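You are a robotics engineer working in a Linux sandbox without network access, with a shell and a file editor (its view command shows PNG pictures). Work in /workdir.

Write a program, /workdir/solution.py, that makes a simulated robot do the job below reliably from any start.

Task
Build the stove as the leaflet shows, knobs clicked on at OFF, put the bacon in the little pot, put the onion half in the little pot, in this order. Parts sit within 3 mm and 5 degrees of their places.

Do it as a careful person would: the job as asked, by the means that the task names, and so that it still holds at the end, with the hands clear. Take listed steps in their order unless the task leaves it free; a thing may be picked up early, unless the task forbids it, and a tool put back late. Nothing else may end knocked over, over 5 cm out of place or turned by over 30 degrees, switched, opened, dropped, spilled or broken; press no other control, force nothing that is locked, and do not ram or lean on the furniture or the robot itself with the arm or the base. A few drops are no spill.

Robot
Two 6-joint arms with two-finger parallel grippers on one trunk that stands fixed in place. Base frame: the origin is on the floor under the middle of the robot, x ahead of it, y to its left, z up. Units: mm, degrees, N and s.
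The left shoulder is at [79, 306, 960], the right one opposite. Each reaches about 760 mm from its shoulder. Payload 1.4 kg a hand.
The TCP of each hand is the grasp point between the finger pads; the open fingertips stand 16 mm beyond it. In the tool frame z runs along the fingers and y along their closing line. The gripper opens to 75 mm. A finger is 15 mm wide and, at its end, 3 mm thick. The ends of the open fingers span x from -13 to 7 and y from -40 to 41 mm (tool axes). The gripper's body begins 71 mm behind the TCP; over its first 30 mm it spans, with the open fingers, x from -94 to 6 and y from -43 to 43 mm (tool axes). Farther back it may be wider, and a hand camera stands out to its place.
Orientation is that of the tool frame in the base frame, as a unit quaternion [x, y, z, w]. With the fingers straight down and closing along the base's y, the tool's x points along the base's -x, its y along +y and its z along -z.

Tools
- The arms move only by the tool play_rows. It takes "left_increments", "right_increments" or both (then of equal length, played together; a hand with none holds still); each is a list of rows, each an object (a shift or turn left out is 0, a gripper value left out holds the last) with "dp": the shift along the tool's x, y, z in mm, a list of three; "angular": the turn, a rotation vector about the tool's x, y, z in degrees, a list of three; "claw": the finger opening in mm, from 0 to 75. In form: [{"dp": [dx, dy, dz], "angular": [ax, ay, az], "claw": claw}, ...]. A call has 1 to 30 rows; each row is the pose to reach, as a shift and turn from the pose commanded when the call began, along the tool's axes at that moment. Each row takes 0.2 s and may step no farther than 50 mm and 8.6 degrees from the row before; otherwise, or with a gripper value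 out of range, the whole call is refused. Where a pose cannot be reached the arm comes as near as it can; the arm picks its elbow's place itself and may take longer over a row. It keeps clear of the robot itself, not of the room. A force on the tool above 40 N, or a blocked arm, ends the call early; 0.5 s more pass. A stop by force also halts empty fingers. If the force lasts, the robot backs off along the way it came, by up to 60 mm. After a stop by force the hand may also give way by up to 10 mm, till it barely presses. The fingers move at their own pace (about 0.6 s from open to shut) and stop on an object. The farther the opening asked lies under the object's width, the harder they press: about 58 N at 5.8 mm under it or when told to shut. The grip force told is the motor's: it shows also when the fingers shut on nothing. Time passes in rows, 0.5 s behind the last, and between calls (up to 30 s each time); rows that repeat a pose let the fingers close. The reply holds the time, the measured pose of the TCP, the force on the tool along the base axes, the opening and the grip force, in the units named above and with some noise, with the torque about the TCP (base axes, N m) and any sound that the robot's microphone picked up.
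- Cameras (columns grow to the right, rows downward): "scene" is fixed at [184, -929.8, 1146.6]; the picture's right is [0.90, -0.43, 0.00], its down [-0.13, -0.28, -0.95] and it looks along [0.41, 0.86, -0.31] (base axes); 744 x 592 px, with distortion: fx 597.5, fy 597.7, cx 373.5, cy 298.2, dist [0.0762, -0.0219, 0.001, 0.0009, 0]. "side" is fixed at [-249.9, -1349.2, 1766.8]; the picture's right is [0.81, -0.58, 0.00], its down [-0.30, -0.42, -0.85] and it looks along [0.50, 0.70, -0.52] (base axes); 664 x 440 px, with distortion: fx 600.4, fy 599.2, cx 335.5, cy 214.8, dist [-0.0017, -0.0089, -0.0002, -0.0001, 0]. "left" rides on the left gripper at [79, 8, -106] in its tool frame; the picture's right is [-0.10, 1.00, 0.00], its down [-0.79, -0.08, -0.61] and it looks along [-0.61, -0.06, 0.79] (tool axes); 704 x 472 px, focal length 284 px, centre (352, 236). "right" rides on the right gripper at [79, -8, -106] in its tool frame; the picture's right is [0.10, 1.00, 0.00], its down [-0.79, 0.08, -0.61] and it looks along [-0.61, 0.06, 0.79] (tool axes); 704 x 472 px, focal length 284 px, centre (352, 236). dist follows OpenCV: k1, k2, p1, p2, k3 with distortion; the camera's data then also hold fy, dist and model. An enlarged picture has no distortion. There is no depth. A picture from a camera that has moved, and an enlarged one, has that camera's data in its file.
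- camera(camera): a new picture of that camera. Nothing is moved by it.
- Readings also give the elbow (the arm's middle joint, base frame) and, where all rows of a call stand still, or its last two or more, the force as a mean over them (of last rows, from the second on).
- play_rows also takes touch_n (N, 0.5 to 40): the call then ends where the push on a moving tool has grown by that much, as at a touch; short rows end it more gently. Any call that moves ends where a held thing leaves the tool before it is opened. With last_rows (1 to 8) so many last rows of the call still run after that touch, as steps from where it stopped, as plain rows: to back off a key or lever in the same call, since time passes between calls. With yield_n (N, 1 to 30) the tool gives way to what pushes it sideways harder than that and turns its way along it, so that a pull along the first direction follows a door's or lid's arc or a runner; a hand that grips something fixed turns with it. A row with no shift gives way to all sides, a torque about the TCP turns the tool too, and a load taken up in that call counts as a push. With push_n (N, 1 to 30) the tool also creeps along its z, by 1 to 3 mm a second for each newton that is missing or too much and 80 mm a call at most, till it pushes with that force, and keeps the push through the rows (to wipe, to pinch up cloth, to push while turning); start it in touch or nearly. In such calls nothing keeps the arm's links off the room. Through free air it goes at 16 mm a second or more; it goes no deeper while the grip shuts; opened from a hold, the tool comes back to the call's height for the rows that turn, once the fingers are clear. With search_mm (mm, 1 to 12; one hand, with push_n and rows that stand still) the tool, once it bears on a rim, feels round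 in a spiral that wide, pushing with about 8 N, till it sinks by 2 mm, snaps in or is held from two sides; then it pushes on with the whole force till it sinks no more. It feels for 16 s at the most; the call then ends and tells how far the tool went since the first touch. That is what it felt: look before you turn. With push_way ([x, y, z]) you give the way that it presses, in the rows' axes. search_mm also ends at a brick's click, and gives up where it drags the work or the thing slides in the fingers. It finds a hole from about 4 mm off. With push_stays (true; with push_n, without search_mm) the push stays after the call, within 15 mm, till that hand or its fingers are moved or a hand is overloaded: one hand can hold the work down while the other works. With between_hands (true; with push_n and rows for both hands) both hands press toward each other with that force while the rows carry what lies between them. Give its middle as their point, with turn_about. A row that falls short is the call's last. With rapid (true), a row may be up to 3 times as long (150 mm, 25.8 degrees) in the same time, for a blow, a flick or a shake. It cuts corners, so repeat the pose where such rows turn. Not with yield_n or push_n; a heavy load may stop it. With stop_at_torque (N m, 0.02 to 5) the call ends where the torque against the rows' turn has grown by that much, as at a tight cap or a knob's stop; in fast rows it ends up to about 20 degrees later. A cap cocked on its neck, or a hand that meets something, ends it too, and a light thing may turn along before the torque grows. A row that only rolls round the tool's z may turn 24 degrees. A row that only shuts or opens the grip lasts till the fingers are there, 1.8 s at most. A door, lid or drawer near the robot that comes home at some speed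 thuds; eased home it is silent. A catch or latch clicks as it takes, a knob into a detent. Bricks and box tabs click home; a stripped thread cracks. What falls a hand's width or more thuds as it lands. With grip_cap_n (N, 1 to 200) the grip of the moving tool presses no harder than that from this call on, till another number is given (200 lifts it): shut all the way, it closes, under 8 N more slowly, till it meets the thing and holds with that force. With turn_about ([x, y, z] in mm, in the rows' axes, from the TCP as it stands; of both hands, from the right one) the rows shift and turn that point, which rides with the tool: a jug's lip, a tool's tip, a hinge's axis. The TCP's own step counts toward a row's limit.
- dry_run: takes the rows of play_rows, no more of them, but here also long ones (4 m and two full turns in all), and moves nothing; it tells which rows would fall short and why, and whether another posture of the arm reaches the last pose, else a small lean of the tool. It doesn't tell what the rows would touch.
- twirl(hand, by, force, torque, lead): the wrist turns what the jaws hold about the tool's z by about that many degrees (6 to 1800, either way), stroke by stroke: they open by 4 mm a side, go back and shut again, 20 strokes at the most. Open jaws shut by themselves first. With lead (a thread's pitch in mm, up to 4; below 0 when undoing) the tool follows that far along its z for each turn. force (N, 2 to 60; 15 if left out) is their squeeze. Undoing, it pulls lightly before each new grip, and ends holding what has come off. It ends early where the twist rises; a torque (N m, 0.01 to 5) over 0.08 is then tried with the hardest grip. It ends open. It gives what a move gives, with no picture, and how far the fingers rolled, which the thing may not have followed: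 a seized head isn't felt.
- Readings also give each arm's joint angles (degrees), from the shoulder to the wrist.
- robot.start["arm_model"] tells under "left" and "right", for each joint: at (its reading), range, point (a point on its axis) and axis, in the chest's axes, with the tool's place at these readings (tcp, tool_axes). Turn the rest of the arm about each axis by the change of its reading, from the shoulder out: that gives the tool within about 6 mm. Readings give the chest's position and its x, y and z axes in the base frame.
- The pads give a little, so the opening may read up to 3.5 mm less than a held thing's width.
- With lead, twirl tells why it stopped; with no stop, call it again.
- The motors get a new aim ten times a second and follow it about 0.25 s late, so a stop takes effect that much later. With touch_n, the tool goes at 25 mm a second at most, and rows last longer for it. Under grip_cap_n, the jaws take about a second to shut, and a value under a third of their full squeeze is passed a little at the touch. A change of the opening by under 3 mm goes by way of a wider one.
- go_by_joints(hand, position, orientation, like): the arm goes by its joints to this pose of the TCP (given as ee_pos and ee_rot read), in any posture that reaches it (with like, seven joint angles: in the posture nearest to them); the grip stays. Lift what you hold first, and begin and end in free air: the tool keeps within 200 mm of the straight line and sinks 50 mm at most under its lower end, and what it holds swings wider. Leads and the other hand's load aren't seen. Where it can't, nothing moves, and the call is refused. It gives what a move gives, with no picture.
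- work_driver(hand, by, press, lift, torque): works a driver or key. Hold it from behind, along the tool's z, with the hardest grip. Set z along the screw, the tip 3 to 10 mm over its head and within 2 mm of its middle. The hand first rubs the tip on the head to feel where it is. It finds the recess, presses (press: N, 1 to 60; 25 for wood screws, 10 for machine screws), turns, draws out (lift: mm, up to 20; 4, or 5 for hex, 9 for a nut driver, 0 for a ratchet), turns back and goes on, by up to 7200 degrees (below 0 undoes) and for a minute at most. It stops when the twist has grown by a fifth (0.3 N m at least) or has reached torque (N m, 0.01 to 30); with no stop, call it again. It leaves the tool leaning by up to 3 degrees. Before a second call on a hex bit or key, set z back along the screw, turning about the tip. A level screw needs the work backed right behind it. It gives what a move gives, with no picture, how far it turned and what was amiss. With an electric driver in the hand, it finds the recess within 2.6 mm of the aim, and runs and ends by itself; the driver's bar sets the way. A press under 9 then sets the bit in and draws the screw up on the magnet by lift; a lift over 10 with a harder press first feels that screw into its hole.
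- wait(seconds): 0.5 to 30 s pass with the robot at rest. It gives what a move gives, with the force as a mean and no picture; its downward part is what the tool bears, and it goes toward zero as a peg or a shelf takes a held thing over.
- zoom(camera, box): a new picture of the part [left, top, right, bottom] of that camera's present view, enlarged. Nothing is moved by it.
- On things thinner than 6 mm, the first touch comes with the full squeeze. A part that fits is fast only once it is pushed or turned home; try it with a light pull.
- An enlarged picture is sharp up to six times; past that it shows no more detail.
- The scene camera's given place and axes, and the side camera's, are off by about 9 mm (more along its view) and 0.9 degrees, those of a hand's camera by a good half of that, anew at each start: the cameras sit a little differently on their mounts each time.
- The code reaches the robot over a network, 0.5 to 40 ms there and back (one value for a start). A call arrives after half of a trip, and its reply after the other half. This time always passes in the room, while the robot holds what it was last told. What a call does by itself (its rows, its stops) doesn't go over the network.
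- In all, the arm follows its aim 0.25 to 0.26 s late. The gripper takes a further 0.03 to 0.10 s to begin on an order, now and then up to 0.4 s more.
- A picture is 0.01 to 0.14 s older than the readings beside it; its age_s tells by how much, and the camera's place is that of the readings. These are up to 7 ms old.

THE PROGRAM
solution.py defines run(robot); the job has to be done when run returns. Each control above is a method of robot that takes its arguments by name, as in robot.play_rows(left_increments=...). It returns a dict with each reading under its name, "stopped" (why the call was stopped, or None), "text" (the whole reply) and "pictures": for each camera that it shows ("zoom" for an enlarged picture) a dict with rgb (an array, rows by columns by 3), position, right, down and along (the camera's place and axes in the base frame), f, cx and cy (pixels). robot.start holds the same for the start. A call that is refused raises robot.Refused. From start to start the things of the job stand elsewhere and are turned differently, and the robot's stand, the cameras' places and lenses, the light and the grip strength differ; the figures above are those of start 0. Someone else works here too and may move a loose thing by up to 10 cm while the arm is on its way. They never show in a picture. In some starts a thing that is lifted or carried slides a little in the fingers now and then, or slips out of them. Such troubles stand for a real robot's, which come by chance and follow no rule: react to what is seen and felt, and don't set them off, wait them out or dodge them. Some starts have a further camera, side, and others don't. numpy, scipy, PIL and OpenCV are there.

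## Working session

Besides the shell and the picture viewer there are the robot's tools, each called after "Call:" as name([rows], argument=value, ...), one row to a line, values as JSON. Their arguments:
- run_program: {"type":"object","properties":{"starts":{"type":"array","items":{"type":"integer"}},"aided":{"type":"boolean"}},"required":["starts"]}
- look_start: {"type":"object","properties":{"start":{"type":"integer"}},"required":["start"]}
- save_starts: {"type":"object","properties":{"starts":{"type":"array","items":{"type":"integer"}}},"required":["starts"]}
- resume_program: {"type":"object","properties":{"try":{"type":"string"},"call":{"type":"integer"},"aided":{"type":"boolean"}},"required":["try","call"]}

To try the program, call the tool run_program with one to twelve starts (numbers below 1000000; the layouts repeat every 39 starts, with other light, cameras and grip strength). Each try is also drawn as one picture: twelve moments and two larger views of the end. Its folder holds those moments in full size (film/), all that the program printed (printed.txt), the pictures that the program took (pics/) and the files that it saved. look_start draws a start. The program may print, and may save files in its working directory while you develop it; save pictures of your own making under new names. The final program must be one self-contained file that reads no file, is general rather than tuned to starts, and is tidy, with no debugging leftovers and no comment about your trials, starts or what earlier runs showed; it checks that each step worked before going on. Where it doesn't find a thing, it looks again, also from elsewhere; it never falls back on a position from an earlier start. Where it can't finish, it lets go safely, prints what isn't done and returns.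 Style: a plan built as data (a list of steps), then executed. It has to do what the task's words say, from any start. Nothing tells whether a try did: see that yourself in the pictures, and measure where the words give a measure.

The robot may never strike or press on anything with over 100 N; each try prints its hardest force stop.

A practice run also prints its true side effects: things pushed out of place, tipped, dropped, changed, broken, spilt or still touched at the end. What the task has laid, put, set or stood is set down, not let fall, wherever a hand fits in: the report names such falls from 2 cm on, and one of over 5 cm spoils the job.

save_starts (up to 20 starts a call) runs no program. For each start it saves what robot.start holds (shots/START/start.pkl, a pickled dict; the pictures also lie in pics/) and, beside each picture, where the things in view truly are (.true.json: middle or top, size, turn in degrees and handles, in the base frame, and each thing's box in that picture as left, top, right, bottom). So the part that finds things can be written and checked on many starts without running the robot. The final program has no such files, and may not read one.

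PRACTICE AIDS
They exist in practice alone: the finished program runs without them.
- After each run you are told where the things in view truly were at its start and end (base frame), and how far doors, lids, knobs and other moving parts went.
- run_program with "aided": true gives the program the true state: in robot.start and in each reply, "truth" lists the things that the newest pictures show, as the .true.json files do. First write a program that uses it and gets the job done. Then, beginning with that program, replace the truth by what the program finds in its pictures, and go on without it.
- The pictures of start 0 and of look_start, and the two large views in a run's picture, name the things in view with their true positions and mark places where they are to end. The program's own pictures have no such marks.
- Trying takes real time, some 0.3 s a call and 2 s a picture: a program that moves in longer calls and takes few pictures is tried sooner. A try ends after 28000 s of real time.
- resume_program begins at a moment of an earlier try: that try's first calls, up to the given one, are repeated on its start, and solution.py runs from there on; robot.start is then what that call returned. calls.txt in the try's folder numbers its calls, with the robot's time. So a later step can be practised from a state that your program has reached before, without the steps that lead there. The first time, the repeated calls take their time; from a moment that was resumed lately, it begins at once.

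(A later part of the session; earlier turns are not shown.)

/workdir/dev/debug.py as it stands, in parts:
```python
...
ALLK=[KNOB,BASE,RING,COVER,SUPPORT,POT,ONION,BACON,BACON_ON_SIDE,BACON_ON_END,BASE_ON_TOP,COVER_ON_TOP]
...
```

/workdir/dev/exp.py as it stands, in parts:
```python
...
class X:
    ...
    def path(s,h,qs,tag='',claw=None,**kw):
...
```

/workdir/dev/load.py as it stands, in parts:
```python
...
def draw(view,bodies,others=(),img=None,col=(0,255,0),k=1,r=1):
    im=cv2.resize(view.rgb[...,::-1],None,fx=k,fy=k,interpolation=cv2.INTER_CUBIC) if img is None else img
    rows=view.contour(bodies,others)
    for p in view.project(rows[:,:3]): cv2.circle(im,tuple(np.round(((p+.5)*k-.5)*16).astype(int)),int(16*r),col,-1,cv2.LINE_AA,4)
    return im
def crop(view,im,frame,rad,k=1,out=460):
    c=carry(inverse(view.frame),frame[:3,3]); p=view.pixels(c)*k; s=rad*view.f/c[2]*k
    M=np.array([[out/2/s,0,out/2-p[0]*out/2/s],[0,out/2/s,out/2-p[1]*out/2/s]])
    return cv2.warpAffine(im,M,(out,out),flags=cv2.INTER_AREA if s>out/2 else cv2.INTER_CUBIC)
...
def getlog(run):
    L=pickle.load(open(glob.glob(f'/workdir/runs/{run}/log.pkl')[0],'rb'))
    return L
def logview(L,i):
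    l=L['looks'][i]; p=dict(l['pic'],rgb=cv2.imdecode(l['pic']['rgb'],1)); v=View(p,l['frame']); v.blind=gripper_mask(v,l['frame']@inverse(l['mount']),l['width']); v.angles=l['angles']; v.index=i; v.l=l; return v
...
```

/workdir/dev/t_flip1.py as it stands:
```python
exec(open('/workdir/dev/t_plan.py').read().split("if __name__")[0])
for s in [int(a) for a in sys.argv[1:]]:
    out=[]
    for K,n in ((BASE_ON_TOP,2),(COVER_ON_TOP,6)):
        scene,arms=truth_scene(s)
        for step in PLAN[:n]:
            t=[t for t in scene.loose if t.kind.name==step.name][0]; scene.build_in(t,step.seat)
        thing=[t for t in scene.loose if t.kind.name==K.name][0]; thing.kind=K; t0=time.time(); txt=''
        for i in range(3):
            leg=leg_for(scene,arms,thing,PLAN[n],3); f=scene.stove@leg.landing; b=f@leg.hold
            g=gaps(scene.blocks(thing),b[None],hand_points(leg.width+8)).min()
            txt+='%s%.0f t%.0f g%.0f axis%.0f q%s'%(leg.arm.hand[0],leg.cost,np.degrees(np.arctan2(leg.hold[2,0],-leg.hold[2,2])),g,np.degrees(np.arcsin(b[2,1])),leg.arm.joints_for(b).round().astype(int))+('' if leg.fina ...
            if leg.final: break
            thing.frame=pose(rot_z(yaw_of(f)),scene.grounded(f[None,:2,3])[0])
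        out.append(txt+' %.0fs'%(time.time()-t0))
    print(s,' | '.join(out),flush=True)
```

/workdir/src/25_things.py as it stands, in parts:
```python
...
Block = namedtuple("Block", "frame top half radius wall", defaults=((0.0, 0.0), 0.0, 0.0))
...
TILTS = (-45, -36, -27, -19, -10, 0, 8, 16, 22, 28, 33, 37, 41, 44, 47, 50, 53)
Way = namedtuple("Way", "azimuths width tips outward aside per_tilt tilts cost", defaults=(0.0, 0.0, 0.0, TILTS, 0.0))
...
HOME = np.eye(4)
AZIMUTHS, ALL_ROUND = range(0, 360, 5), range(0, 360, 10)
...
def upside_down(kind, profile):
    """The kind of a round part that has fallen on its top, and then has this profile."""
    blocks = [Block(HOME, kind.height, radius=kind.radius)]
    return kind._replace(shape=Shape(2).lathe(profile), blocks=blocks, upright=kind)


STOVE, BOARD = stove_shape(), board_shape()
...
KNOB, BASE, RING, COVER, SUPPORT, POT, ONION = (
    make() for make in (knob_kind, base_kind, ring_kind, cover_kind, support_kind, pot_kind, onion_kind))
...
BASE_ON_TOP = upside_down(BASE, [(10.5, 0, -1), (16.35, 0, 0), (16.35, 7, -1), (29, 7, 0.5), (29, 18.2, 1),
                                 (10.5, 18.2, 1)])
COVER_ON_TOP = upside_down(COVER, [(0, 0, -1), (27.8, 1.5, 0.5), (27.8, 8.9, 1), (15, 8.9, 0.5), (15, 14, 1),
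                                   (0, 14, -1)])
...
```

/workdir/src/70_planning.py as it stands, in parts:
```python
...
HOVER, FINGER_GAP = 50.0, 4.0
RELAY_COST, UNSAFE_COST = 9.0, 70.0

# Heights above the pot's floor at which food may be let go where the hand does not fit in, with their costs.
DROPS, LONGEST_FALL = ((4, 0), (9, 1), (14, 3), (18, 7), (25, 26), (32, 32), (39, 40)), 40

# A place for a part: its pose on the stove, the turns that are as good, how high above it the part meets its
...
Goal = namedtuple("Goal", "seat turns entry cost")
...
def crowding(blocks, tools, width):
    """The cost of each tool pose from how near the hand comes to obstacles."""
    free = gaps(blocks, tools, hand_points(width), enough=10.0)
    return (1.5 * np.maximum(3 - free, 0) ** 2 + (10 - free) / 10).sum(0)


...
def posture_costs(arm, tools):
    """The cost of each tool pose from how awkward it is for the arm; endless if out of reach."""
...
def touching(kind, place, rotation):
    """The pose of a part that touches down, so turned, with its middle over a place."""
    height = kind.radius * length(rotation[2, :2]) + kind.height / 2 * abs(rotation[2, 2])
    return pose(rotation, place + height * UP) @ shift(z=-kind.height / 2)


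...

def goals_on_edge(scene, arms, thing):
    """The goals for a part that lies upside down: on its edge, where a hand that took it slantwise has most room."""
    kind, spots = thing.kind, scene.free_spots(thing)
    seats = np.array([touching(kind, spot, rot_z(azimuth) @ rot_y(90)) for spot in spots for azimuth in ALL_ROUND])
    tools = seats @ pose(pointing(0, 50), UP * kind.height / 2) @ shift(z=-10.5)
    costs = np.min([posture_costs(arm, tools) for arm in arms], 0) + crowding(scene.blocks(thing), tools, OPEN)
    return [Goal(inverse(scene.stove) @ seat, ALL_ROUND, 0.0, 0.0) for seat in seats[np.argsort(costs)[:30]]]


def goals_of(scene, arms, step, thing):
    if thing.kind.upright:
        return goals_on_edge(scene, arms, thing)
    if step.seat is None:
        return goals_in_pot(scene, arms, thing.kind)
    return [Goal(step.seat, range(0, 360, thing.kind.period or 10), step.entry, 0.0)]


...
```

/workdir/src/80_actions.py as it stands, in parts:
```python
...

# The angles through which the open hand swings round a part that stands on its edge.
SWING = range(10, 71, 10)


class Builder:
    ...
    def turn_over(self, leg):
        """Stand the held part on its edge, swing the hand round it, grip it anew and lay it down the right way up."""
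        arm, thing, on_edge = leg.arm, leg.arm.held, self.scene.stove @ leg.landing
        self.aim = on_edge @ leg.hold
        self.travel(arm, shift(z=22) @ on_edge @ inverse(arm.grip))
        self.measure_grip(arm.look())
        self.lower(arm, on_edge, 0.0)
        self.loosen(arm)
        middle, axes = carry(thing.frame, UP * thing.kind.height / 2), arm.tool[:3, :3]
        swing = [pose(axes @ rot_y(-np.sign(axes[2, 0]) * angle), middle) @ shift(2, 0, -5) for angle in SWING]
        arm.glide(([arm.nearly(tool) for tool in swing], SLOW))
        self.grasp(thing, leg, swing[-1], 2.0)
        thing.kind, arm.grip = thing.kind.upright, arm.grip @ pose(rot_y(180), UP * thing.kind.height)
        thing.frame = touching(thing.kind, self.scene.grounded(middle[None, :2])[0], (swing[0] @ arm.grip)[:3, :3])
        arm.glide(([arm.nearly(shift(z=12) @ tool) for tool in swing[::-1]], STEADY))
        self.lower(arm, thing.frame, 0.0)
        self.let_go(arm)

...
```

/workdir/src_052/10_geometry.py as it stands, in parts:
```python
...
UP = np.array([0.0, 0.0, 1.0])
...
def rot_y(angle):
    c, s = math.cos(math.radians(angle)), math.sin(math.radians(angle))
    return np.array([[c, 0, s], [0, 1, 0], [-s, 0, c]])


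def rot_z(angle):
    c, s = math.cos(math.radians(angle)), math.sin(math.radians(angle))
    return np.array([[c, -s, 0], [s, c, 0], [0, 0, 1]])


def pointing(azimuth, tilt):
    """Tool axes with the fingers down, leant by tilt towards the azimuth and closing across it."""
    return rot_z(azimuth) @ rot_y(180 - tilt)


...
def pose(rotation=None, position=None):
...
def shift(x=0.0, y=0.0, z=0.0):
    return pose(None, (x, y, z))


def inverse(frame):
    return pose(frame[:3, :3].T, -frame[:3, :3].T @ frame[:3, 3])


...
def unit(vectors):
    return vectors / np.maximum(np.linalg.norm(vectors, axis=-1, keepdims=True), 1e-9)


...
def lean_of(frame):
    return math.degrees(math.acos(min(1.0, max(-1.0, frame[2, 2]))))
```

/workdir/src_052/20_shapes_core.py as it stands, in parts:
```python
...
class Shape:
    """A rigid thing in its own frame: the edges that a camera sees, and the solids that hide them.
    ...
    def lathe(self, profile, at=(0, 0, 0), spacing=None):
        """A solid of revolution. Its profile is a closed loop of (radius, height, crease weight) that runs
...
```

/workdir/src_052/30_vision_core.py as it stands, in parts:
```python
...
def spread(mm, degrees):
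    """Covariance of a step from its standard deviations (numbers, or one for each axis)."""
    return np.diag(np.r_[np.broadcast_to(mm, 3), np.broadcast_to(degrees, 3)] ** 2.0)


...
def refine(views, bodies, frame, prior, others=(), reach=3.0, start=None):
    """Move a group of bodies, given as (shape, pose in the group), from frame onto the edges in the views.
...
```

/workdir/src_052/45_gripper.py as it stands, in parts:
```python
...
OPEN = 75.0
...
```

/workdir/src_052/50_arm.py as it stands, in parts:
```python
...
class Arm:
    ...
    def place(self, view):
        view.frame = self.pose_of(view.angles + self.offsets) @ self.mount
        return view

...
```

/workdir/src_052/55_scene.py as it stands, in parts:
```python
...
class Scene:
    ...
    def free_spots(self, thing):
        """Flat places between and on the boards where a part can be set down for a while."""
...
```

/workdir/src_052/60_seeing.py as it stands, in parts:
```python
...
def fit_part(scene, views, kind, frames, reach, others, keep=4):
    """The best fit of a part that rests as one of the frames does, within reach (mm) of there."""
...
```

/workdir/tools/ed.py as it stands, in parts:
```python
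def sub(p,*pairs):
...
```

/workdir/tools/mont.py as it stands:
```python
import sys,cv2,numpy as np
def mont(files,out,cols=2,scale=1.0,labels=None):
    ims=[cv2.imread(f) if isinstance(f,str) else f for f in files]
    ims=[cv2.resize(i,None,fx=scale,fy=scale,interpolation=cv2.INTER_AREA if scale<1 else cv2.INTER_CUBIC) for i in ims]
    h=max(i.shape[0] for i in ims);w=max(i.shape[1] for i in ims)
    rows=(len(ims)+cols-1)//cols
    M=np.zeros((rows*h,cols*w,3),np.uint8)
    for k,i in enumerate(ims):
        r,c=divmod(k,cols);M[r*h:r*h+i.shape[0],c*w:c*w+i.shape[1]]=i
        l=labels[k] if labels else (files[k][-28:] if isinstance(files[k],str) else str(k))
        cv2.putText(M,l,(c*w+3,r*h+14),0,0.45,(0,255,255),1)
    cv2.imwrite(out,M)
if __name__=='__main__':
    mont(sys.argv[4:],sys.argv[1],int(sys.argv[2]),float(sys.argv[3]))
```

```bash
cd /workdir; for s in 11 23 6 2; do echo "== $s"; grep -B7 -A2 -E "TROUBLE" runs/053_start$s/dbg.txt | grep -v "line up" | cut -c1-330; done
```

```text
== 11
   gripped 56.30 57 57.20 [ 0.41  0.55  0.92 -0.01 -0.25  0.36]
   kept/slid 0.63 160.42 0.62 161.32 0.98
   in hand #20 alloy base 0.63 160 [ 0.67 -0.03 -0.24  0.04  0.4   0.04] lean 90.26 z 785.89
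   lowered [-0.6   0.08 -0.4  -0.22 -0.1  -0.27] (-0.90 -0.70 1.30)
   REPLY None (left hand out of reach, approached as far as the arm can: row 20 (row 20: the arm would meet the robot's body; short by 1.0 mm and 4.0 degrees)) ()
TROUBLE the left arm cannot move: it found no way there; nothing moved
STEP put an alloy base on the left tube 164.76
 leg alloy base left 15.86 tilt 53.00 final True [-43.25  52.6   99.03  65.64  78.13  -0.76] [-44.41  47.43 108.33  56.23  69.7   29.94]
--
   take miss [ 0.18  0.73  1.48 -0.03 -0.22  0.39]
   gripped 50.70 51 56.80 [-0.06  1.06  1.35  0.08 -0.32  0.45]
   kept/slid 0.47 141.11 0.65 119.89 1.52
   in hand #34 brass ring 0.65 119 [ 3.63  0.08  1.9   0.08  7.29 -1.08] lean 97.52 z 791.18
   lowered [-0.6   0.11 -1.02  0.03  0.19 -0.3 ] (-1.60 -1.00 1.10)
   REPLY None (right hand out of reach, approached as far as the arm can: row 19 (row 19: the arm would meet the robot's body; short by 1.0 mm and 3.0 degrees)) ()
TROUBLE the right arm cannot move: it found no way there; nothing moved
STEP put a brass ring on the left base 370.23
 leg brass ring right 34.18 tilt 50.00 final False [32.94 61.19 78.38 61.49 52.89 42.44] [ 46.17  34.55 133.88 -37.41  78.88  -8.62]
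--
   gripped 50.70 51 56.80 [-1.44 -1.35  0.65 -0.1  -0.08 -0.63]
   kept/slid 0.52 139.41 0.51 138.33 0.97
   in hand #38 brass ring 0.52 139 [-0.16 -0.34 -0.31  0.52 -0.13 -0.11] lean 89.81 z 786.76
   lowered [-0.11 -0.53  0.19 -0.33  0.2   0.4 ] (-1.20 -0.50 3.30)
   REPLY None (left hand out of reach, approached as far as the arm can: row 19 (row 19: the arm would meet the robot's body; short by 1.0 mm and 4.0 degrees)) ()
TROUBLE the left arm cannot move: it found no way there; nothing moved
STEP put a brass ring on the left base 437.98
 leg brass ring left 15.56 tilt 53.00 final True [-37.35  46.94 112.48  57.99  77.73  32.45] [-44.65  47.45 108.79  55.8   69.82  29.74]
== 23
   gripped 57.00 57 50.30 [ 1.45 -0.94  0.34 -0.4  -0.3  -0.09]
   kept/slid 0.58 158.97 0.60 158.96 1.06
   in hand #19 alloy base 0.58 158 [-0.11  0.12 -0.4  -0.19  0.25  0.13] lean 90.38 z 797.80
   lowered [-0.17  0.05 -1.01  0.49  0.45 -0.11] (-3.20 0.00 2.10)
   REPLY None (left hand out of reach, approached as far as the arm can: row 26 (row 26: the arm would meet the robot's body; short by 0.0 mm and 3.0 degrees)) ()
TROUBLE the left arm cannot move: it found no way there; nothing moved
STEP put an alloy base on the left tube 159.83
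 leg alloy base left 13.19 tilt 53.00 final True [-27.74  59.51  83.33  78.42  80.05 -17.86] [-18.03  55.01  89.88  73.12  89.11   1.73]
--
   gripped 56.90 57 50.60 [-0.07  1.05 -0.86  0.38  0.3  -0.05]
   kept/slid 0.65 159.17 0.64 158.92 0.99
   in hand #21 alloy base 0.65 159 [ 0.74  0.01 -0.37 -0.07  0.26  0.29] lean 90.25 z 798.08
   lowered [ 0.14  0.04  0.63 -0.01 -0.01  0.22] (-0.20 -1.10 1.20)
   REPLY None (left hand out of reach, approached as far as the arm can: row 25 (row 25: the arm would meet the robot's body; short by 1.0 mm and 4.0 degrees)) ()
TROUBLE the left arm cannot move: it found no way there; nothing moved
STEP put an alloy base on the left tube 183.51
 leg alloy base left 14.33 tilt 50.00 final True [-15.41  58.61  85.71  77.64  94.74  10.27] [-10.21  61.97  77.72  79.61 103.   -15.69]
== 6
   take miss [ 0.4  -1.03 -0.3  -0.09 -0.2   0.17]
   gripped 50.70 51 52.20 [ 0.57 -1.38 -0.58 -0.17 -0.27  0.16]
   kept/slid 0.65 255.00 0.65 255.00 1.01
   in hand #28 brass ring 0.65 255 [-0.25  0.31 -0.96 -1.18 -0.21 -1.31] lean 90.39 z 795.68
   lowered [ 0.37  0.23 -0.02  0.14  0.16 -0.09] (-1.40 1.40 1.20)
   REPLY stopped in row 27 (left hand): the arm was blocked (hand on something outside); the commanded pose is now the measured one (stopped in row 27 (left hand): the arm was blocked (hand on something outside); the commanded pose is now the measured one) (stops so far)
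TROUBLE the left arm did not get there: stopped in row 27 (left hand): the arm was blocked (hand on something outside); the commanded pose is now the measured one
STEP put a brass ring on the left base 346.10
 leg brass ring left 11.53 tilt 36.00 final True [39.67 56.5  84.95 -8.2  53.93 -3.64] [ 44.83  46.84 105.26 -24.91  75.03 -22.44]
== 2
   gripped 56.70 57 60.30 [-0.18 -0.76  0.88 -0.17  0.13  0.12]
   kept/slid 0.68 167.03 0.67 166.98 0.99
   in hand #18 alloy base 0.68 167 [ 0.13  0.12 -0.25 -0.18  0.32  0.1 ] lean 90.53 z 808.08
   lowered [-2.01 -1.16 -1.   -0.46  0.58  0.04] (-2.10 0.10 0.40)
   take miss [ 4.06  5.67 12.68  1.47  0.84  1.38]
   take miss [2.02 6.32 8.33 0.92 2.67 2.09]
TROUBLE the fingers did not get round the alloy base
STEP put an alloy base on the left tube 150.67
 leg alloy base left 13.95 tilt 53.00 final True [-22.75  51.33  95.95  71.73  95.93 -24.33] [-22.37  55.3   85.72  74.33 103.3  -18.41]
```

```bash
cd /workdir/tools && python - <<'E'
from ed import sub
sub('70_planning.py',
(('def goals_on_edge','def goals_of'),'''def goals_on_edge(scene, arms, thing):
    """The goals for a part that lies upside down: on its edge, where a hand has most room to swing round it."""
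    kind, spots, blocks = thing.kind, scene.free_spots(thing), scene.blocks(thing)
    seats = np.array([touching(kind, spot, rot_z(azimuth) @ rot_y(90)) for spot in spots for azimuth in ALL_ROUND])
    ends = [seats @ pose(pointing(0, tilt), UP * kind.height / 2) @ shift(z=-10.5) for tilt in (50, 58 + SWING[-1])]
    costs = np.min([sum(posture_costs(arm, tools) for tools in ends) for arm in arms], 0)
    costs += sum(crowding(blocks, tools, OPEN) for tools in ends)
    return [Goal(inverse(scene.stove) @ seats[i], ALL_ROUND, 0.0, costs[i]) for i in np.argsort(costs)[:20]]


'''),
('''RELAY_COST, UNSAFE_COST = 9.0, 70.0
''','''RELAY_COST, UNSAFE_COST = 9.0, 70.0

# The angles through which the open hand swings round a part that stands on its edge.
SWING = range(10, 61, 10)
'''))
sub('80_actions.py',('''
# The angles through which the open hand swings round a part that stands on its edge.
SWING = range(10, 71, 10)
''',''),
('axes @ rot_y(-np.sign(axes[2, 0]) * angle)','axes @ rot_y(-angle)'))
sub('25_things.py',
('''    blocks = [Block(HOME, kind.height, radius=kind.radius)]
    return kind._replace(shape=Shape(2).lathe(profile), blocks=blocks, upright=kind)
''','''    return kind._replace(shape=Shape(2).lathe(profile), blocks=[Block(HOME, kind.height, radius=kind.radius)],
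                         holds=holds(Way(ALL_ROUND, 2 * kind.radius, (3, 5), tilts=TILTS[4:])), upright=kind)
'''))
E
cd /workdir; export OMP_NUM_THREADS=1 OPENBLAS_NUM_THREADS=1; python - <<'E'
exec(open('/workdir/dev/load.py').read())
print(pointing(0,-40)[2,0], (pointing(0,-40)@rot_y(-60)-pointing(0,20)).round(3))
E
python dev/t_flip1.py $(seq 0 19) > /tmp/a.txt & python dev/t_flip1.py $(seq 20 38) > /tmp/b.txt; wait; cat /tmp/a.txt /tmp/b.txt | sed 's/axis-\?0 //g'
```

```text
0.6427876096865393 [[-0.  0. -0.]
 [ 0.  0.  0.]
 [ 0.  0.  0.]]
0 l16 t-50 g5 q[ 37  71  56  79 121 -46] 1s | l14 t-47 g10 q[ 35  69  63  76 124 -46] 1s
1 l23 t-0 g3 q[  7  35 114  31  90  17] > r12 t-47 g10 q[ 35  66  68  79 119 -36] 2s | r12 t-50 g11 q[ 35  64  71  76 117 -38] 1s
2 l18 t-50 g7 q[ 65  64  72  78 111 -28] 1s | l238 t-53 g11 axis-10 q[-16  62  74  80 104 -35] 1s
3 l17 t-50 g7 q[-39  56  89  67  65  33] 1s | l11 t-53 g13 q[ 47  64  71  77 109 -28] 1s
4 l18 t-50 g7 axis10 q[ 50  63  75  65 125 -39] 0s | l14 t-47 g10 q[ 36  67  69  78 118 -35] 1s
5 l16 t-50 g7 q[ 45  64  72  78 112 -28] 1s | l11 t-50 g7 q[ 45  65  71  78 112 -28] 1s
6 l21 t-53 g7 q[ -4  63  68  67 123 -59] 1s | l14 t-44 g4 q[ 35  67  72  77 121 -35] 1s
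7 l14 t-47 g10 q[ 50  65  72  78 116 -32] 1s | l14 t-47 g10 q[ 45  65  73  79 113 -27] 1s
8 l16 t-50 g10 q[-32  58  83  68  61  40] 1s | r20 t-50 g9 q[ 38  64  70  68 125 -55] 1s
9 r12 t-50 g8 q[ 36  67  64  80 116 -36] 1s | r12 t-50 g16 q[ 65  69  61  80 117 -37] 1s
10 r15 t-44 g4 q[ 45  64  75  77 120 -34] 1s | r14 t-47 g10 q[ 45  62  78  74 119 -36] 1s
11 l25 t10 g3 q[51 63 59 66 85 31] > l13 t-50 g9 q[-26  67  64  79 118 -38] 2s | r12 t-47 g10 q[ 61  64  73  79 115 -31] 1s
12 r13 t-47 g10 q[ 29  53  98  68 111 -24] 1s | l11 t-47 g10 q[-10  64  75  80 110 -23] 1s
13 r12 t-53 g10 q[ 18  61  74  77 109 -27] 1s | l10 t-47 g10 q[ -4  64  74  80 112 -26] 1s
14 r14 t-47 g9 q[ 65  70  61  76 124 -47] 1s | l11 t-47 g10 q[ 45  65  73  79 113 -27] 1s
15 l16 t-50 g9 q[ 41  48 108  58 114 -32] 1s | r13 t-47 g10 q[ 59  66  69  76 122 -43] 1s
16 r13 t-47 g4 q[ 38  60  82  76 111 -25] 1s | r22 t-44 g2 q[ 41  59  86  73 117 -29] 1s
17 r13 t-47 g10 q[ 56  63  75  76 118 -35] 1s | r12 t-50 g8 q[ 61  63  72  78 114 -32] 1s
18 l19 t-50 g11 q[-17  64  68  72 123 -50] 1s | r11 t-47 g10 q[ 49  65  71  79 117 -32] 1s
19 r10 t-47 g9 q[ 51  63  76  80 109 -22] 1s | r11 t-47 g10 q[ 51  63  76  80 109 -22] 1s
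20 l16 t-50 g8 q[-16  62  74  78 112 -29] 1s | r10 t-50 g11 q[ 41  63  73  80 108 -23] 1s
21 r15 t-50 g5 q[ 40  63  73  73 120 -43] 1s | r15 t-47 g3 q[ 41  66  69  77 121 -41] 1s
22 l17 t-50 g7 q[ 48  59  85  72 110 -25] 1s | l13 t-50 g7 q[ 48  59  84  72 110 -25] 1s
23 r15 t-47 g7 q[ 38  61  81  77 111 -25] 2s | r10 t-50 g16 q[ 27  60  80  78 105 -18] 1s
24 r11 t-50 g15 q[ 33  65  69  80 113 -30] 1s | r11 t-47 g10 q[ 36  63  76  79 112 -26] 1s
25 l14 t-50 g7 q[-21  64  74  78 110 -25] 1s | l11 t-50 g7 q[-21  64  73  78 109 -25] 1s
26 l16 t-50 g7 q[ 52  63  75  76 113 -31] 1s | l12 t-50 g14 q[ 43  58  85  70 113 -30] 1s
27 r14 t-50 g11 q[ 43  58  81  65 123 -50] 1s | l10 t-50 g16 q[ 40  64  73  79 109 -24] 1s
28 r13 t-53 g9 q[ 41  57  82  71 112 -33] 1s | r13 t-50 g8 axis-10 q[ 44  58  84  69 119 -24] 1s
29 l15 t-50 g11 q[ 37  71  56  79 121 -46] 1s | l25 t-44 g4 q[ 35  73  58  80 126 -44] 1s
30 r14 t-50 g5 q[ 40  63  73  73 120 -43] 1s | l11 t-47 g10 q[ 45  65  73  79 113 -27] 1s
31 l17 t-50 g7 q[-30  54  93  65  66  33] 1s | r13 t-50 g9 q[ 41  64  69  75 119 -41] 1s
32 l17 t-50 g12 q[-30  66  67  80 115 -33] 1s | r15 t-47 g8 q[ 49  69  62  79 122 -42] 1s
33 l19 t-47 g5 q[ 45  54  98  65 113 -27] 1s | l13 t-50 g7 q[ 54  64  73  79 106 -21] 1s
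34 r13 t-50 g11 q[ 65  67  64  80 117 -37] 1s | r12 t-50 g12 q[ 65  67  64  80 117 -37] 1s
35 r21 t-50 g10 q[ 38  63  72  77 115 -34] 1s | r11 t-50 g12 q[ 38  63  72  77 115 -34] 1s
36 l16 t-50 g7 q[-31  62  78  78  78  14] 1s | l13 t-50 g7 q[-31  62  78  78  78  14] 1s
37 l16 t-50 g7 q[ 58  64  73  78 110 -25] 1s | l12 t-50 g14 q[ 53  63  77  77 107 -21] 1s
38 r11 t-50 g16 q[ 47  64  72  80 110 -26] 1s | l13 t-47 g10 q[-21  60  81  74 116 -32] 1s
```

```bash
cd /workdir; export OMP_NUM_THREADS=1 OPENBLAS_NUM_THREADS=1; cat > dev/t_flip2.py <<'E'
exec(open('/workdir/dev/load.py').read())
import re
ims=[]
for s in (9,0,2,11,23,6):
    L=getlog(f'053_start{s}')
    for n in L['notes']:
        m=re.match(r'RESULT to flipped (\w+ \w+) #(\d+).*\[(.*)\]',n)
        if m and s in (2,23,6):
            v=logview(L,int(m[2])); K={'alloy base':BASE,'black cover':COVER,'brass ring':RING}[m[1]]
            f=pose(None,np.array(m[3].split(),float)+[0,0,8]); ims.append(crop(v,v.rgb[...,::-1],f,45,out=400))
    for F in L['fits']:
        if F['what']=='inspect' and F['kind']==14+0*s or (F['what']=='inspect' and s in (2,23,6) and ALLK[min(F['kind'],11)] is RING):
            pass
    if s in (2,23,6):
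        F=[F for F in L['fits'] if F['what']=='inspect'][-1]; v=logview(L,F['i']); ims.append(crop(v,v.rgb[...,::-1],shift(z=8)@F['frame'],45,out=400))
cv2.imwrite('view/s.png',np.vstack([np.hstack(ims[i:i+4]) for i in range(0,len(ims),4)]))
E
python dev/t_flip2.py
```

```text
(no output)
```

View /workdir/view/s.png

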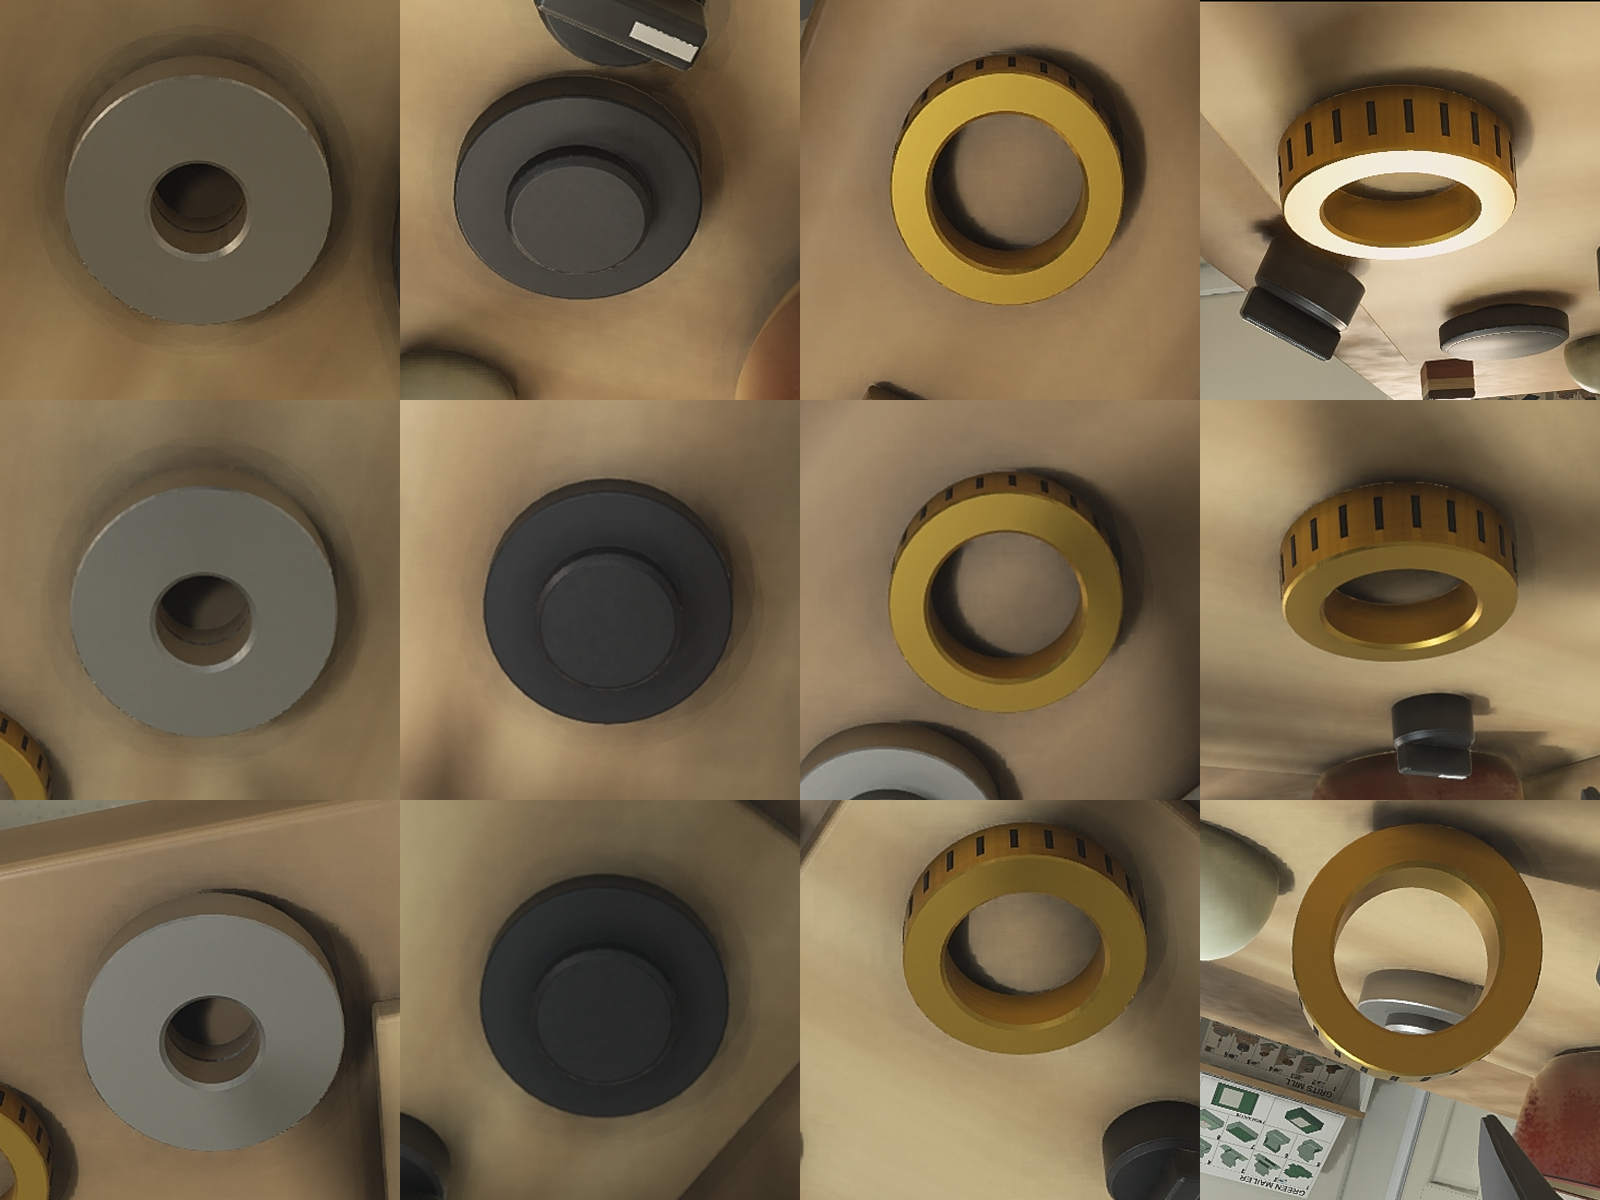

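```bash
cd /workdir/tools && python - <<'E'
from ed import sub
sub('80_actions.py',('axes @ rot_y(-angle)','axes @ rot_y(-np.sign(axes[2, 0]) * angle)'))
sub('25_things.py',
('''    return kind._replace(shape=Shape(2).lathe(profile), blocks=[Block(HOME, kind.height, radius=kind.radius)],
                         holds=holds(Way(ALL_ROUND, 2 * kind.radius, (3, 5), tilts=TILTS[4:])), upright=kind)
''','''    blocks = [Block(HOME, kind.height, radius=kind.radius)]
    return kind._replace(shape=Shape(2).lathe(profile), blocks=blocks, upright=kind)
'''))
E
cd /workdir; export OMP_NUM_THREADS=1 OPENBLAS_NUM_THREADS=1; cat > dev/t_flip3.py <<'E'
exec(open('/workdir/dev/load.py').read())
import re,os
# collect close views of bases and covers: (run, view, name, flipped, frame, others)
S=[]
def slim(L,i): return dict(looks={i:L['looks'][i]})
for run in sorted(os.path.basename(p) for p in glob.glob('/workdir/runs/05[013]_*')+glob.glob('/workdir/runs/04[08]_*')):
    L=getlog(run); K=ALLK+[None,BASE,COVER,RING] if run<'053' else ALLK+[RING,BASE,COVER,RING]
    for F in L['fits']:
        if F['what']=='inspect' and F['score']>0.45 and lean_of(F['frame'])<30:
            k=K[F['kind']] if run>='053' or F['kind']<10 else None
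            if k is not None and k.name in (BASE.name,COVER.name):
                S.append(dict(run=run,L=slim(L,F['i']),i=F['i'],name=k.name,flipped=bool(k.upright),frame=F['frame'],others=[o for o in F['others'] if o[0]<10+(run<'053')]))
    for n in L['notes']:
        m=re.match(r'RESULT to (\w+) (\w+ \w+) #(\d+).*\[(.*)\]',n)
        if m and m[2]!='brass ring': S.append(dict(run=run,L=slim(L,int(m[3])),i=int(m[3]),name=m[2],flipped=m[1]=='flipped',frame=pose(None,np.array(m[4].split(),float)),others=[],rough=True))
pickle.dump(S,open('/tmp/flip3.pkl','wb')); print(len(S),sum(s['flipped'] for s in S))
E
python dev/t_flip3.py; cat > dev/t_flip4.py <<'E'
exec(open('/workdir/dev/load.py').read())
S=pickle.load(open('/tmp/flip3.pkl','rb'))
class Sc:
    def __init__(s,f): s.f=f
    def rests(s,kind,place,yaw): return [pose(s.f[:3,:3],(*place[:2],s.f[2,3]))]
def table(name,U,F):
    R=[]
    for s in S:
        if s['name']!=name: continue
        if 'v' not in s: s['v']=logview(s['L'],s['i'])
        v=s['v']; others=[((ALLK[:10]+[None])[i].shape if i<10 else STOVE,f) for i,f in s['others']]
        f=[fit_part(Sc(s['frame']),[v],k,[s['frame']],25 if s.get('rough') else 8,others,2) for k in (U,F)]
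        el=np.degrees(np.arcsin(unit(v.frame[:3,3]-s['frame'][:3,3])[2]))
        R.append((s['flipped'],f[0].score,f[1].score,f[0].count,f[1].count,el,s['run'],s['i']))
    for fl in (True,False):
        r=sorted([x for x in R if x[0]==fl],key=lambda x:(x[2]-x[1])*(1 if fl else -1))
        print(name,'flipped' if fl else 'upright',len(r),'median up/fl',np.median([x[1:3] for x in r],0))
        for x in r[:12 if fl else 6]: print('   up %.2f fl %.2f n %d %d el %.0f %s #%d'%x[1:])
if __name__=='__main__':
    table(*{'b':(BASE.name,BASE,BASE_ON_TOP),'c':(COVER.name,COVER,COVER_ON_TOP)}[sys.argv[1]])
E
python dev/t_flip4.py b > /tmp/a.txt & python dev/t_flip4.py c > /tmp/b.txt; wait; cat /tmp/a.txt /tmp/b.txt
```

```text
254 22
alloy base flipped 10 median up/fl [0.44 0.77]
   up 0.48 fl 0.76 n 214 149 el 31 053_start23 #25
   up 0.47 fl 0.75 n 216 149 el 30 053_start6 #18
   up 0.47 fl 0.75 n 215 150 el 30 053_start2 #22
   up 0.46 fl 0.74 n 207 146 el 28 053_start0 #18
   up 0.47 fl 0.77 n 209 146 el 29 053_start11 #24
   up 0.30 fl 0.69 n 297 173 el 65 053_start23 #24
   up 0.42 fl 0.81 n 295 174 el 64 053_start6 #17
   up 0.42 fl 0.83 n 297 174 el 64 053_start0 #17
   up 0.37 fl 0.79 n 297 173 el 65 053_start2 #21
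   up 0.37 fl 0.83 n 295 170 el 70 053_start11 #23
alloy base upright 108 median up/fl [0.78 0.66]
   up 0.73 fl 0.81 n 252 124 el 75 053_start23 #16
   up 0.74 fl 0.80 n 256 124 el 74 050_start491 #26
   up 0.77 fl 0.73 n 243 157 el 33 050_start497 #27
   up 0.77 fl 0.73 n 245 158 el 34 051_start507 #24
   up 0.82 fl 0.77 n 247 159 el 34 051_start536 #28
   up 0.82 fl 0.75 n 264 167 el 41 048_start435 #26
black cover flipped 12 median up/fl [0.85 0.68]
   up 0.72 fl 0.25 n 114 201 el 60 053_start0 #23
   up 0.89 fl 0.64 n 113 199 el 67 053_start11 #29
   up 0.90 fl 0.67 n 114 202 el 64 053_start6 #23
   up 0.86 fl 0.65 n 114 201 el 65 053_start23 #30
   up 0.87 fl 0.69 n 114 200 el 65 053_start9 #19
   up 0.78 fl 0.63 n 99 170 el 28 053_start2 #28
   up 0.84 fl 0.70 n 98 167 el 27 053_start6 #24
   up 0.88 fl 0.74 n 88 159 el 87 053_start0 #24
   up 0.83 fl 0.70 n 98 169 el 30 053_start23 #31
   up 0.86 fl 0.73 n 115 203 el 53 053_start2 #27
   up 0.83 fl 0.71 n 100 169 el 29 053_start11 #30
   up 0.74 fl 0.64 n 103 178 el 32 053_start9 #20
black cover upright 124 median up/fl [0.82 0.53]
   up 0.69 fl 0.54 n 100 170 el 29 053_start9 #17
   up 0.64 fl 0.47 n 102 173 el 32 050_start474 #38
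   up 0.67 fl 0.49 n 96 153 el 24 048_start458 #38
   up 0.62 fl 0.44 n 101 171 el 30 053_start23 #28
   up 0.66 fl 0.48 n 96 151 el 24 050_start468 #54
   up 0.61 fl 0.42 n 104 177 el 38 053_start6 #21
```

```bash
cd /workdir; export OMP_NUM_THREADS=1 OPENBLAS_NUM_THREADS=1; cat > dev/t_flip5.py <<'E'
exec(open('/workdir/dev/t_flip4.py').read().split("if __name__")[0])
C=[s for s in S if s['name']==COVER.name]
for s in C: s['v']=logview(s['L'],s['i'])
FL=[s for s in C if s['flipped'] and not (s['run']=='053_start0')]
def mk(p): return COVER_ON_TOP._replace(shape=Shape(2).lathe([(0,0,-1),(p[0],p[1],0.5),(p[0],p[2],1),(p[3],p[2],0.5),(p[3],p[4],1),(0,p[4],-1)]))
for s in FL: s['f']=fit_part(Sc(s['frame']),[s['v']],COVER_ON_TOP,[s['frame']],25,[],2).frame
def val(p):
    k=mk(p); return np.mean([refine([s['v']],[(k.shape,HOME)],s['f'],spread((3,3,2),0.6),[],1.5).score for s in FL])
p=np.array([27.8,1.5,8.9,15,14.]); best=val(p); print(best)
for it in range(3):
    for i in (1,2,3,4):
        for d in (-.8,.8,-.3,.3):
            q=p.copy(); q[i]+=d; v=val(q)
            if v>best+.001: best,p=v,q
    print(p,best)
ims=[]
k=mk(p)
for s in FL[:8]+[s for s in C if (s['run'],s['i']) in (('053_start9',17),('050_start474',38),('048_start458',38),('050_start468',54))]:
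    f=fit_part(Sc(s['frame']),[s['v']],k,[s['frame']],25,[],2); ims.append(crop(s['v'],draw(s['v'],[(k.shape,f.frame)],k=2,r=1.5),shift(z=7)@f.frame,38,2,400))
cv2.imwrite('view/s.png',np.vstack([np.hstack(ims[i:i+4]) for i in range(0,len(ims),4)]))
E
python dev/t_flip5.py
```

```text
0.6862488833441894
[27.8  1.   8.9 15.  14. ] 0.7173489973067312
[27.8  1.   8.9 15.  14. ] 0.7173489973067312
[27.8  1.   8.9 15.  14. ] 0.7173489973067312
```

View /workdir/view/s.png

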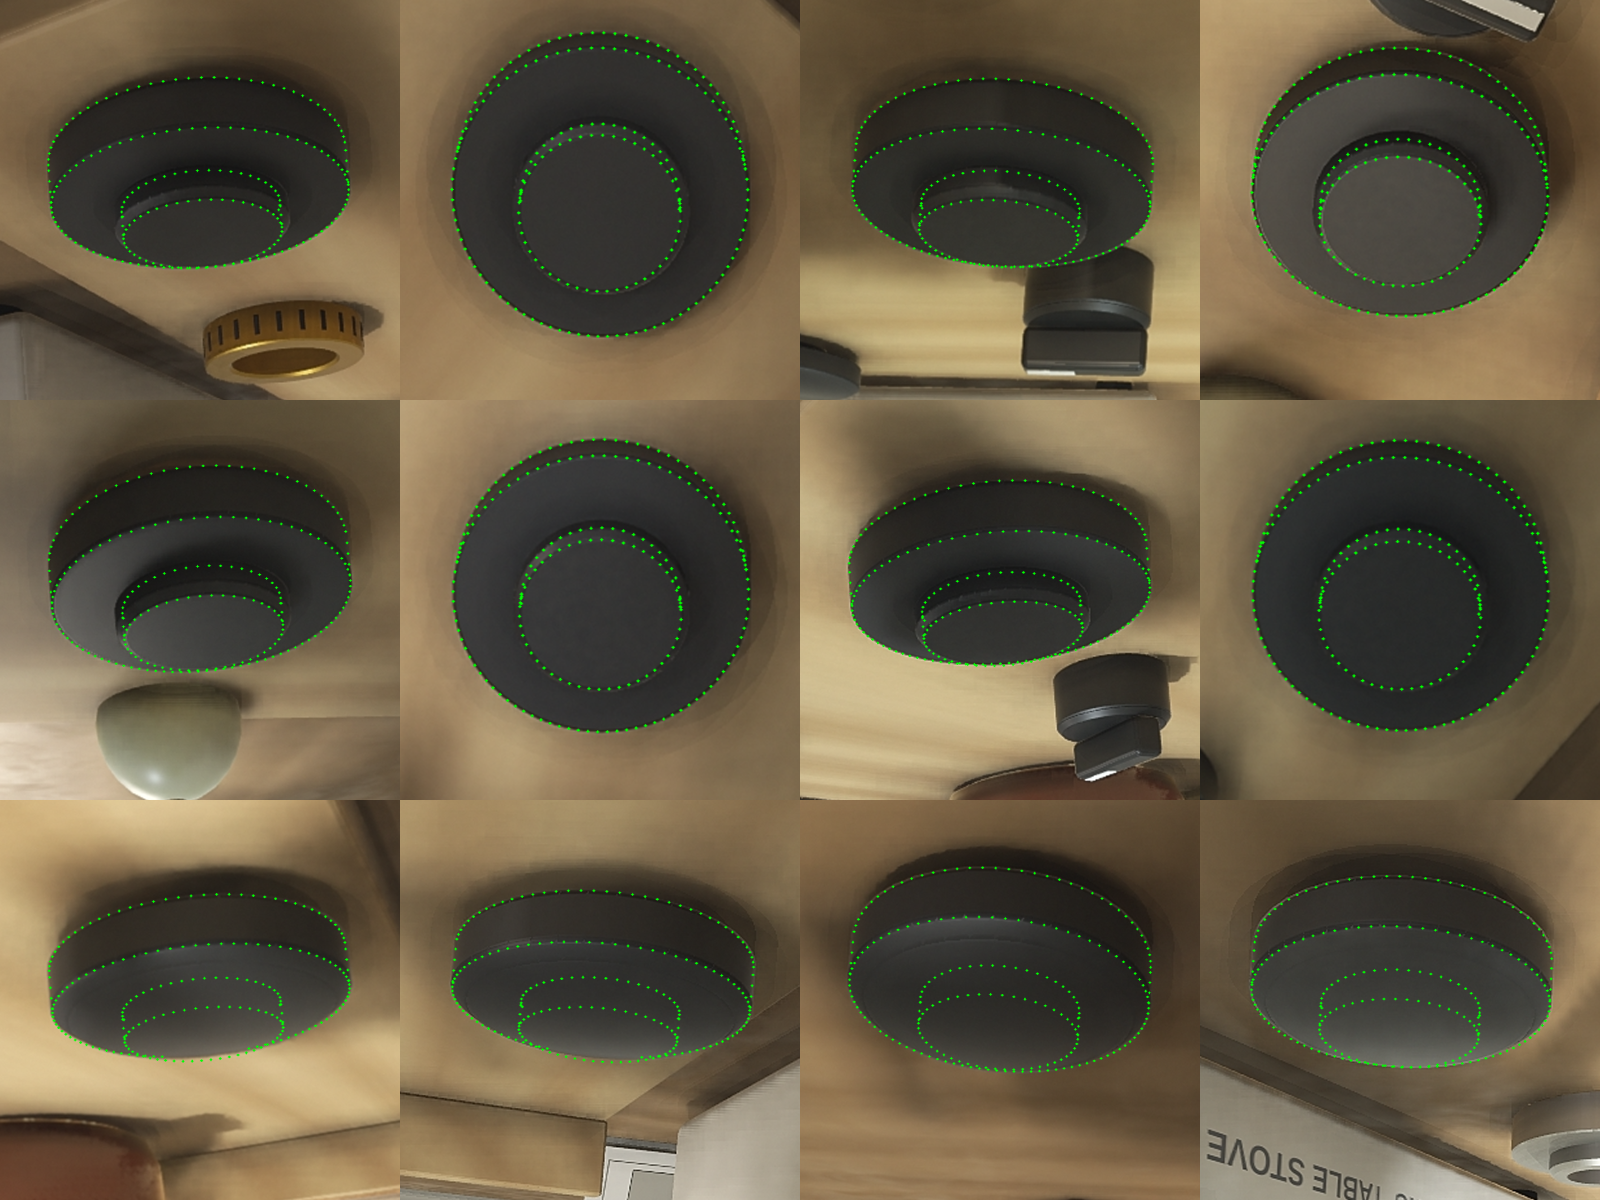

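```bash
cd /workdir; export OMP_NUM_THREADS=1 OPENBLAS_NUM_THREADS=1; cat > dev/t_flip6.py <<'E'
exec(open('/workdir/dev/t_flip4.py').read().split("if __name__")[0])
C=[s for s in S if s['name']==COVER.name and (s['run'],s['i'])!=('053_start0',23)]
for s in C:
    s['v']=logview(s['L'],s['i']); s['o']=[((ALLK[:10]+[None])[i].shape if i<10 else STOVE,f) for i,f in s['others']]
    s['u']=fit_part(Sc(s['frame']),[s['v']],COVER,[s['frame']],25 if s.get('rough') else 8,s['o'],2)
P={'a':[[(0,0,-1),(27.8,1.5,0.5),(27.8,8.9,1),(16.4,8.9,0.5),(16.4,12.5,0.5),(15,14,1),(0,14,-1)],
   [(0,0,-1),(27.8,1.5,0.5),(27.8,8.9,0.5),(16.4,8.9,1),(16.4,12.5,0),(15,14,1),(0,14,-1)]],
 'b':[[(0,0,-1),(27.8,1.5,0.5),(27.8,8.9,0.5),(16.4,8.9,0.5),(16.4,12.5,1),(15,14,1),(0,14,-1)],
   [(0,0,-1),(27.8,1.5,0.5),(27.8,8.9,0.5),(16.4,8.9,-1),(16.4,12.5,1),(15,14,1),(0,14,-1)]]}[sys.argv[1]]
for p in P:
    k=COVER_ON_TOP._replace(shape=Shape(2).lathe(p)); R=[]
    for s in C:
        f=fit_part(Sc(s['frame']),[s['v']],k,[s['frame']],25 if s.get('rough') else 8,s['o'],2); u=s['u']
        R.append((s['flipped'],(f.score*f.count-u.score*u.count)/(f.count-u.count),f.score))
    print(p); print(' fl',np.sort([r[1] for r in R if r[0]]),min(r[2] for r in R if r[0])); print(' up',np.sort([r[1] for r in R if not r[0]])[::-1][:12])
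E
python dev/t_flip6.py a > /tmp/a.txt & python dev/t_flip6.py b > /tmp/b.txt; wait; cat /tmp/a.txt /tmp/b.txt
```

```text
Still running in the background as job /tmp/bash_jobs.1000/aa57b8156639 (pid 13918).
```

```bash
cat /tmp/bash_jobs.1000/aa57b8156639/rc /tmp/bash_jobs.1000/aa57b8156639/stdout /tmp/bash_jobs.1000/aa57b8156639/stderr 2>&1; cat /tmp/a.txt /tmp/b.txt; ps aux | grep t_flip | head; free -m
```

```text
0
[(0, 0, -1), (27.8, 1.5, 0.5), (27.8, 8.9, 1), (16.4, 8.9, 0.5), (16.4, 12.5, 0.5), (15, 14, 1), (0, 14, -1)]
 fl [0.37 0.38 0.5  0.51 0.55 0.6  0.64 0.64 0.65 0.67 0.67] 0.6102637860773549
 up [0.28 0.22 0.21 0.2  0.19 0.19 0.19 0.19 0.19 0.18 0.18 0.18]
[(0, 0, -1), (27.8, 1.5, 0.5), (27.8, 8.9, 0.5), (16.4, 8.9, 1), (16.4, 12.5, 0), (15, 14, 1), (0, 14, -1)]
 fl [0.29 0.32 0.42 0.45 0.52 0.56 0.6  0.61 0.65 0.65 0.68] 0.5994224561190958
 up [0.15 0.12 0.11 0.11 0.1  0.1  0.1  0.09 0.09 0.08 0.07 0.07]
[(0, 0, -1), (27.8, 1.5, 0.5), (27.8, 8.9, 0.5), (16.4, 8.9, 0.5), (16.4, 12.5, 1), (15, 14, 1), (0, 14, -1)]
 fl [0.37 0.39 0.48 0.53 0.58 0.63 0.65 0.65 0.66 0.66 0.71] 0.6212027308854247
 up [0.12 0.11 0.11 0.1  0.09 0.08 0.08 0.08 0.08 0.07 0.07 0.06]
[(0, 0, -1), (27.8, 1.5, 0.5), (27.8, 8.9, 0.5), (16.4, 8.9, -1), (16.4, 12.5, 1), (15, 14, 1), (0, 14, -1)]
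 fl [0.33 0.35 0.44 0.51 0.54 0.57 0.63 0.66 0.68 0.68 0.7 ] 0.6085545315916454
 up [0.18 0.13 0.13 0.11 0.1  0.1  0.09 0.08 0.08 0.08 0.08 0.07]
[(0, 0, -1), (27.8, 1.5, 0.5), (27.8, 8.9, 1), (16.4, 8.9, 0.5), (16.4, 12.5, 0.5), (15, 14, 1), (0, 14, -1)]
 fl [0.37 0.38 0.5  0.51 0.55 0.6  0.64 0.64 0.65 0.67 0.67] 0.6102637860773549
 up [0.28 0.22 0.21 0.2  0.19 0.19 0.19 0.19 0.19 0.18 0.18 0.18]
[(0, 0, -1), (27.8, 1.5, 0.5), (27.8, 8.9, 0.5), (16.4, 8.9, 1), (16.4, 12.5, 0), (15, 14, 1), (0, 14, -1)]
 fl [0.29 0.32 0.42 0.45 0.52 0.56 0.6  0.61 0.65 0.65 0.68] 0.5994224561190958
 up [0.15 0.12 0.11 0.11 0.1  0.1  0.1  0.09 0.09 0.08 0.07 0.07]
[(0, 0, -1), (27.8, 1.5, 0.5), (27.8, 8.9, 0.5), (16.4, 8.9, 0.5), (16.4, 12.5, 1), (15, 14, 1), (0, 14, -1)]
 fl [0.37 0.39 0.48 0.53 0.58 0.63 0.65 0.65 0.66 0.66 0.71] 0.6212027308854247
 up [0.12 0.11 0.11 0.1  0.09 0.08 0.08 0.08 0.08 0.07 0.07 0.06]
[(0, 0, -1), (27.8, 1.5, 0.5), (27.8, 8.9, 0.5), (16.4, 8.9, -1), (16.4, 12.5, 1), (15, 14, 1), (0, 14, -1)]
 fl [0.33 0.35 0.44 0.51 0.54 0.57 0.63 0.66 0.68 0.68 0.7 ] 0.6085545315916454
 up [0.18 0.13 0.13 0.11 0.1  0.1  0.09 0.08 0.08 0.08 0.08 0.07]
agent    14073  0.0  0.0   4320  2672 ?        S    00:00   0:00 grep t_flip
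               total        used        free      shared  buff/cache   available
Mem:            3984         298        3757          13         106        3686
Swap:              0           0           0
```

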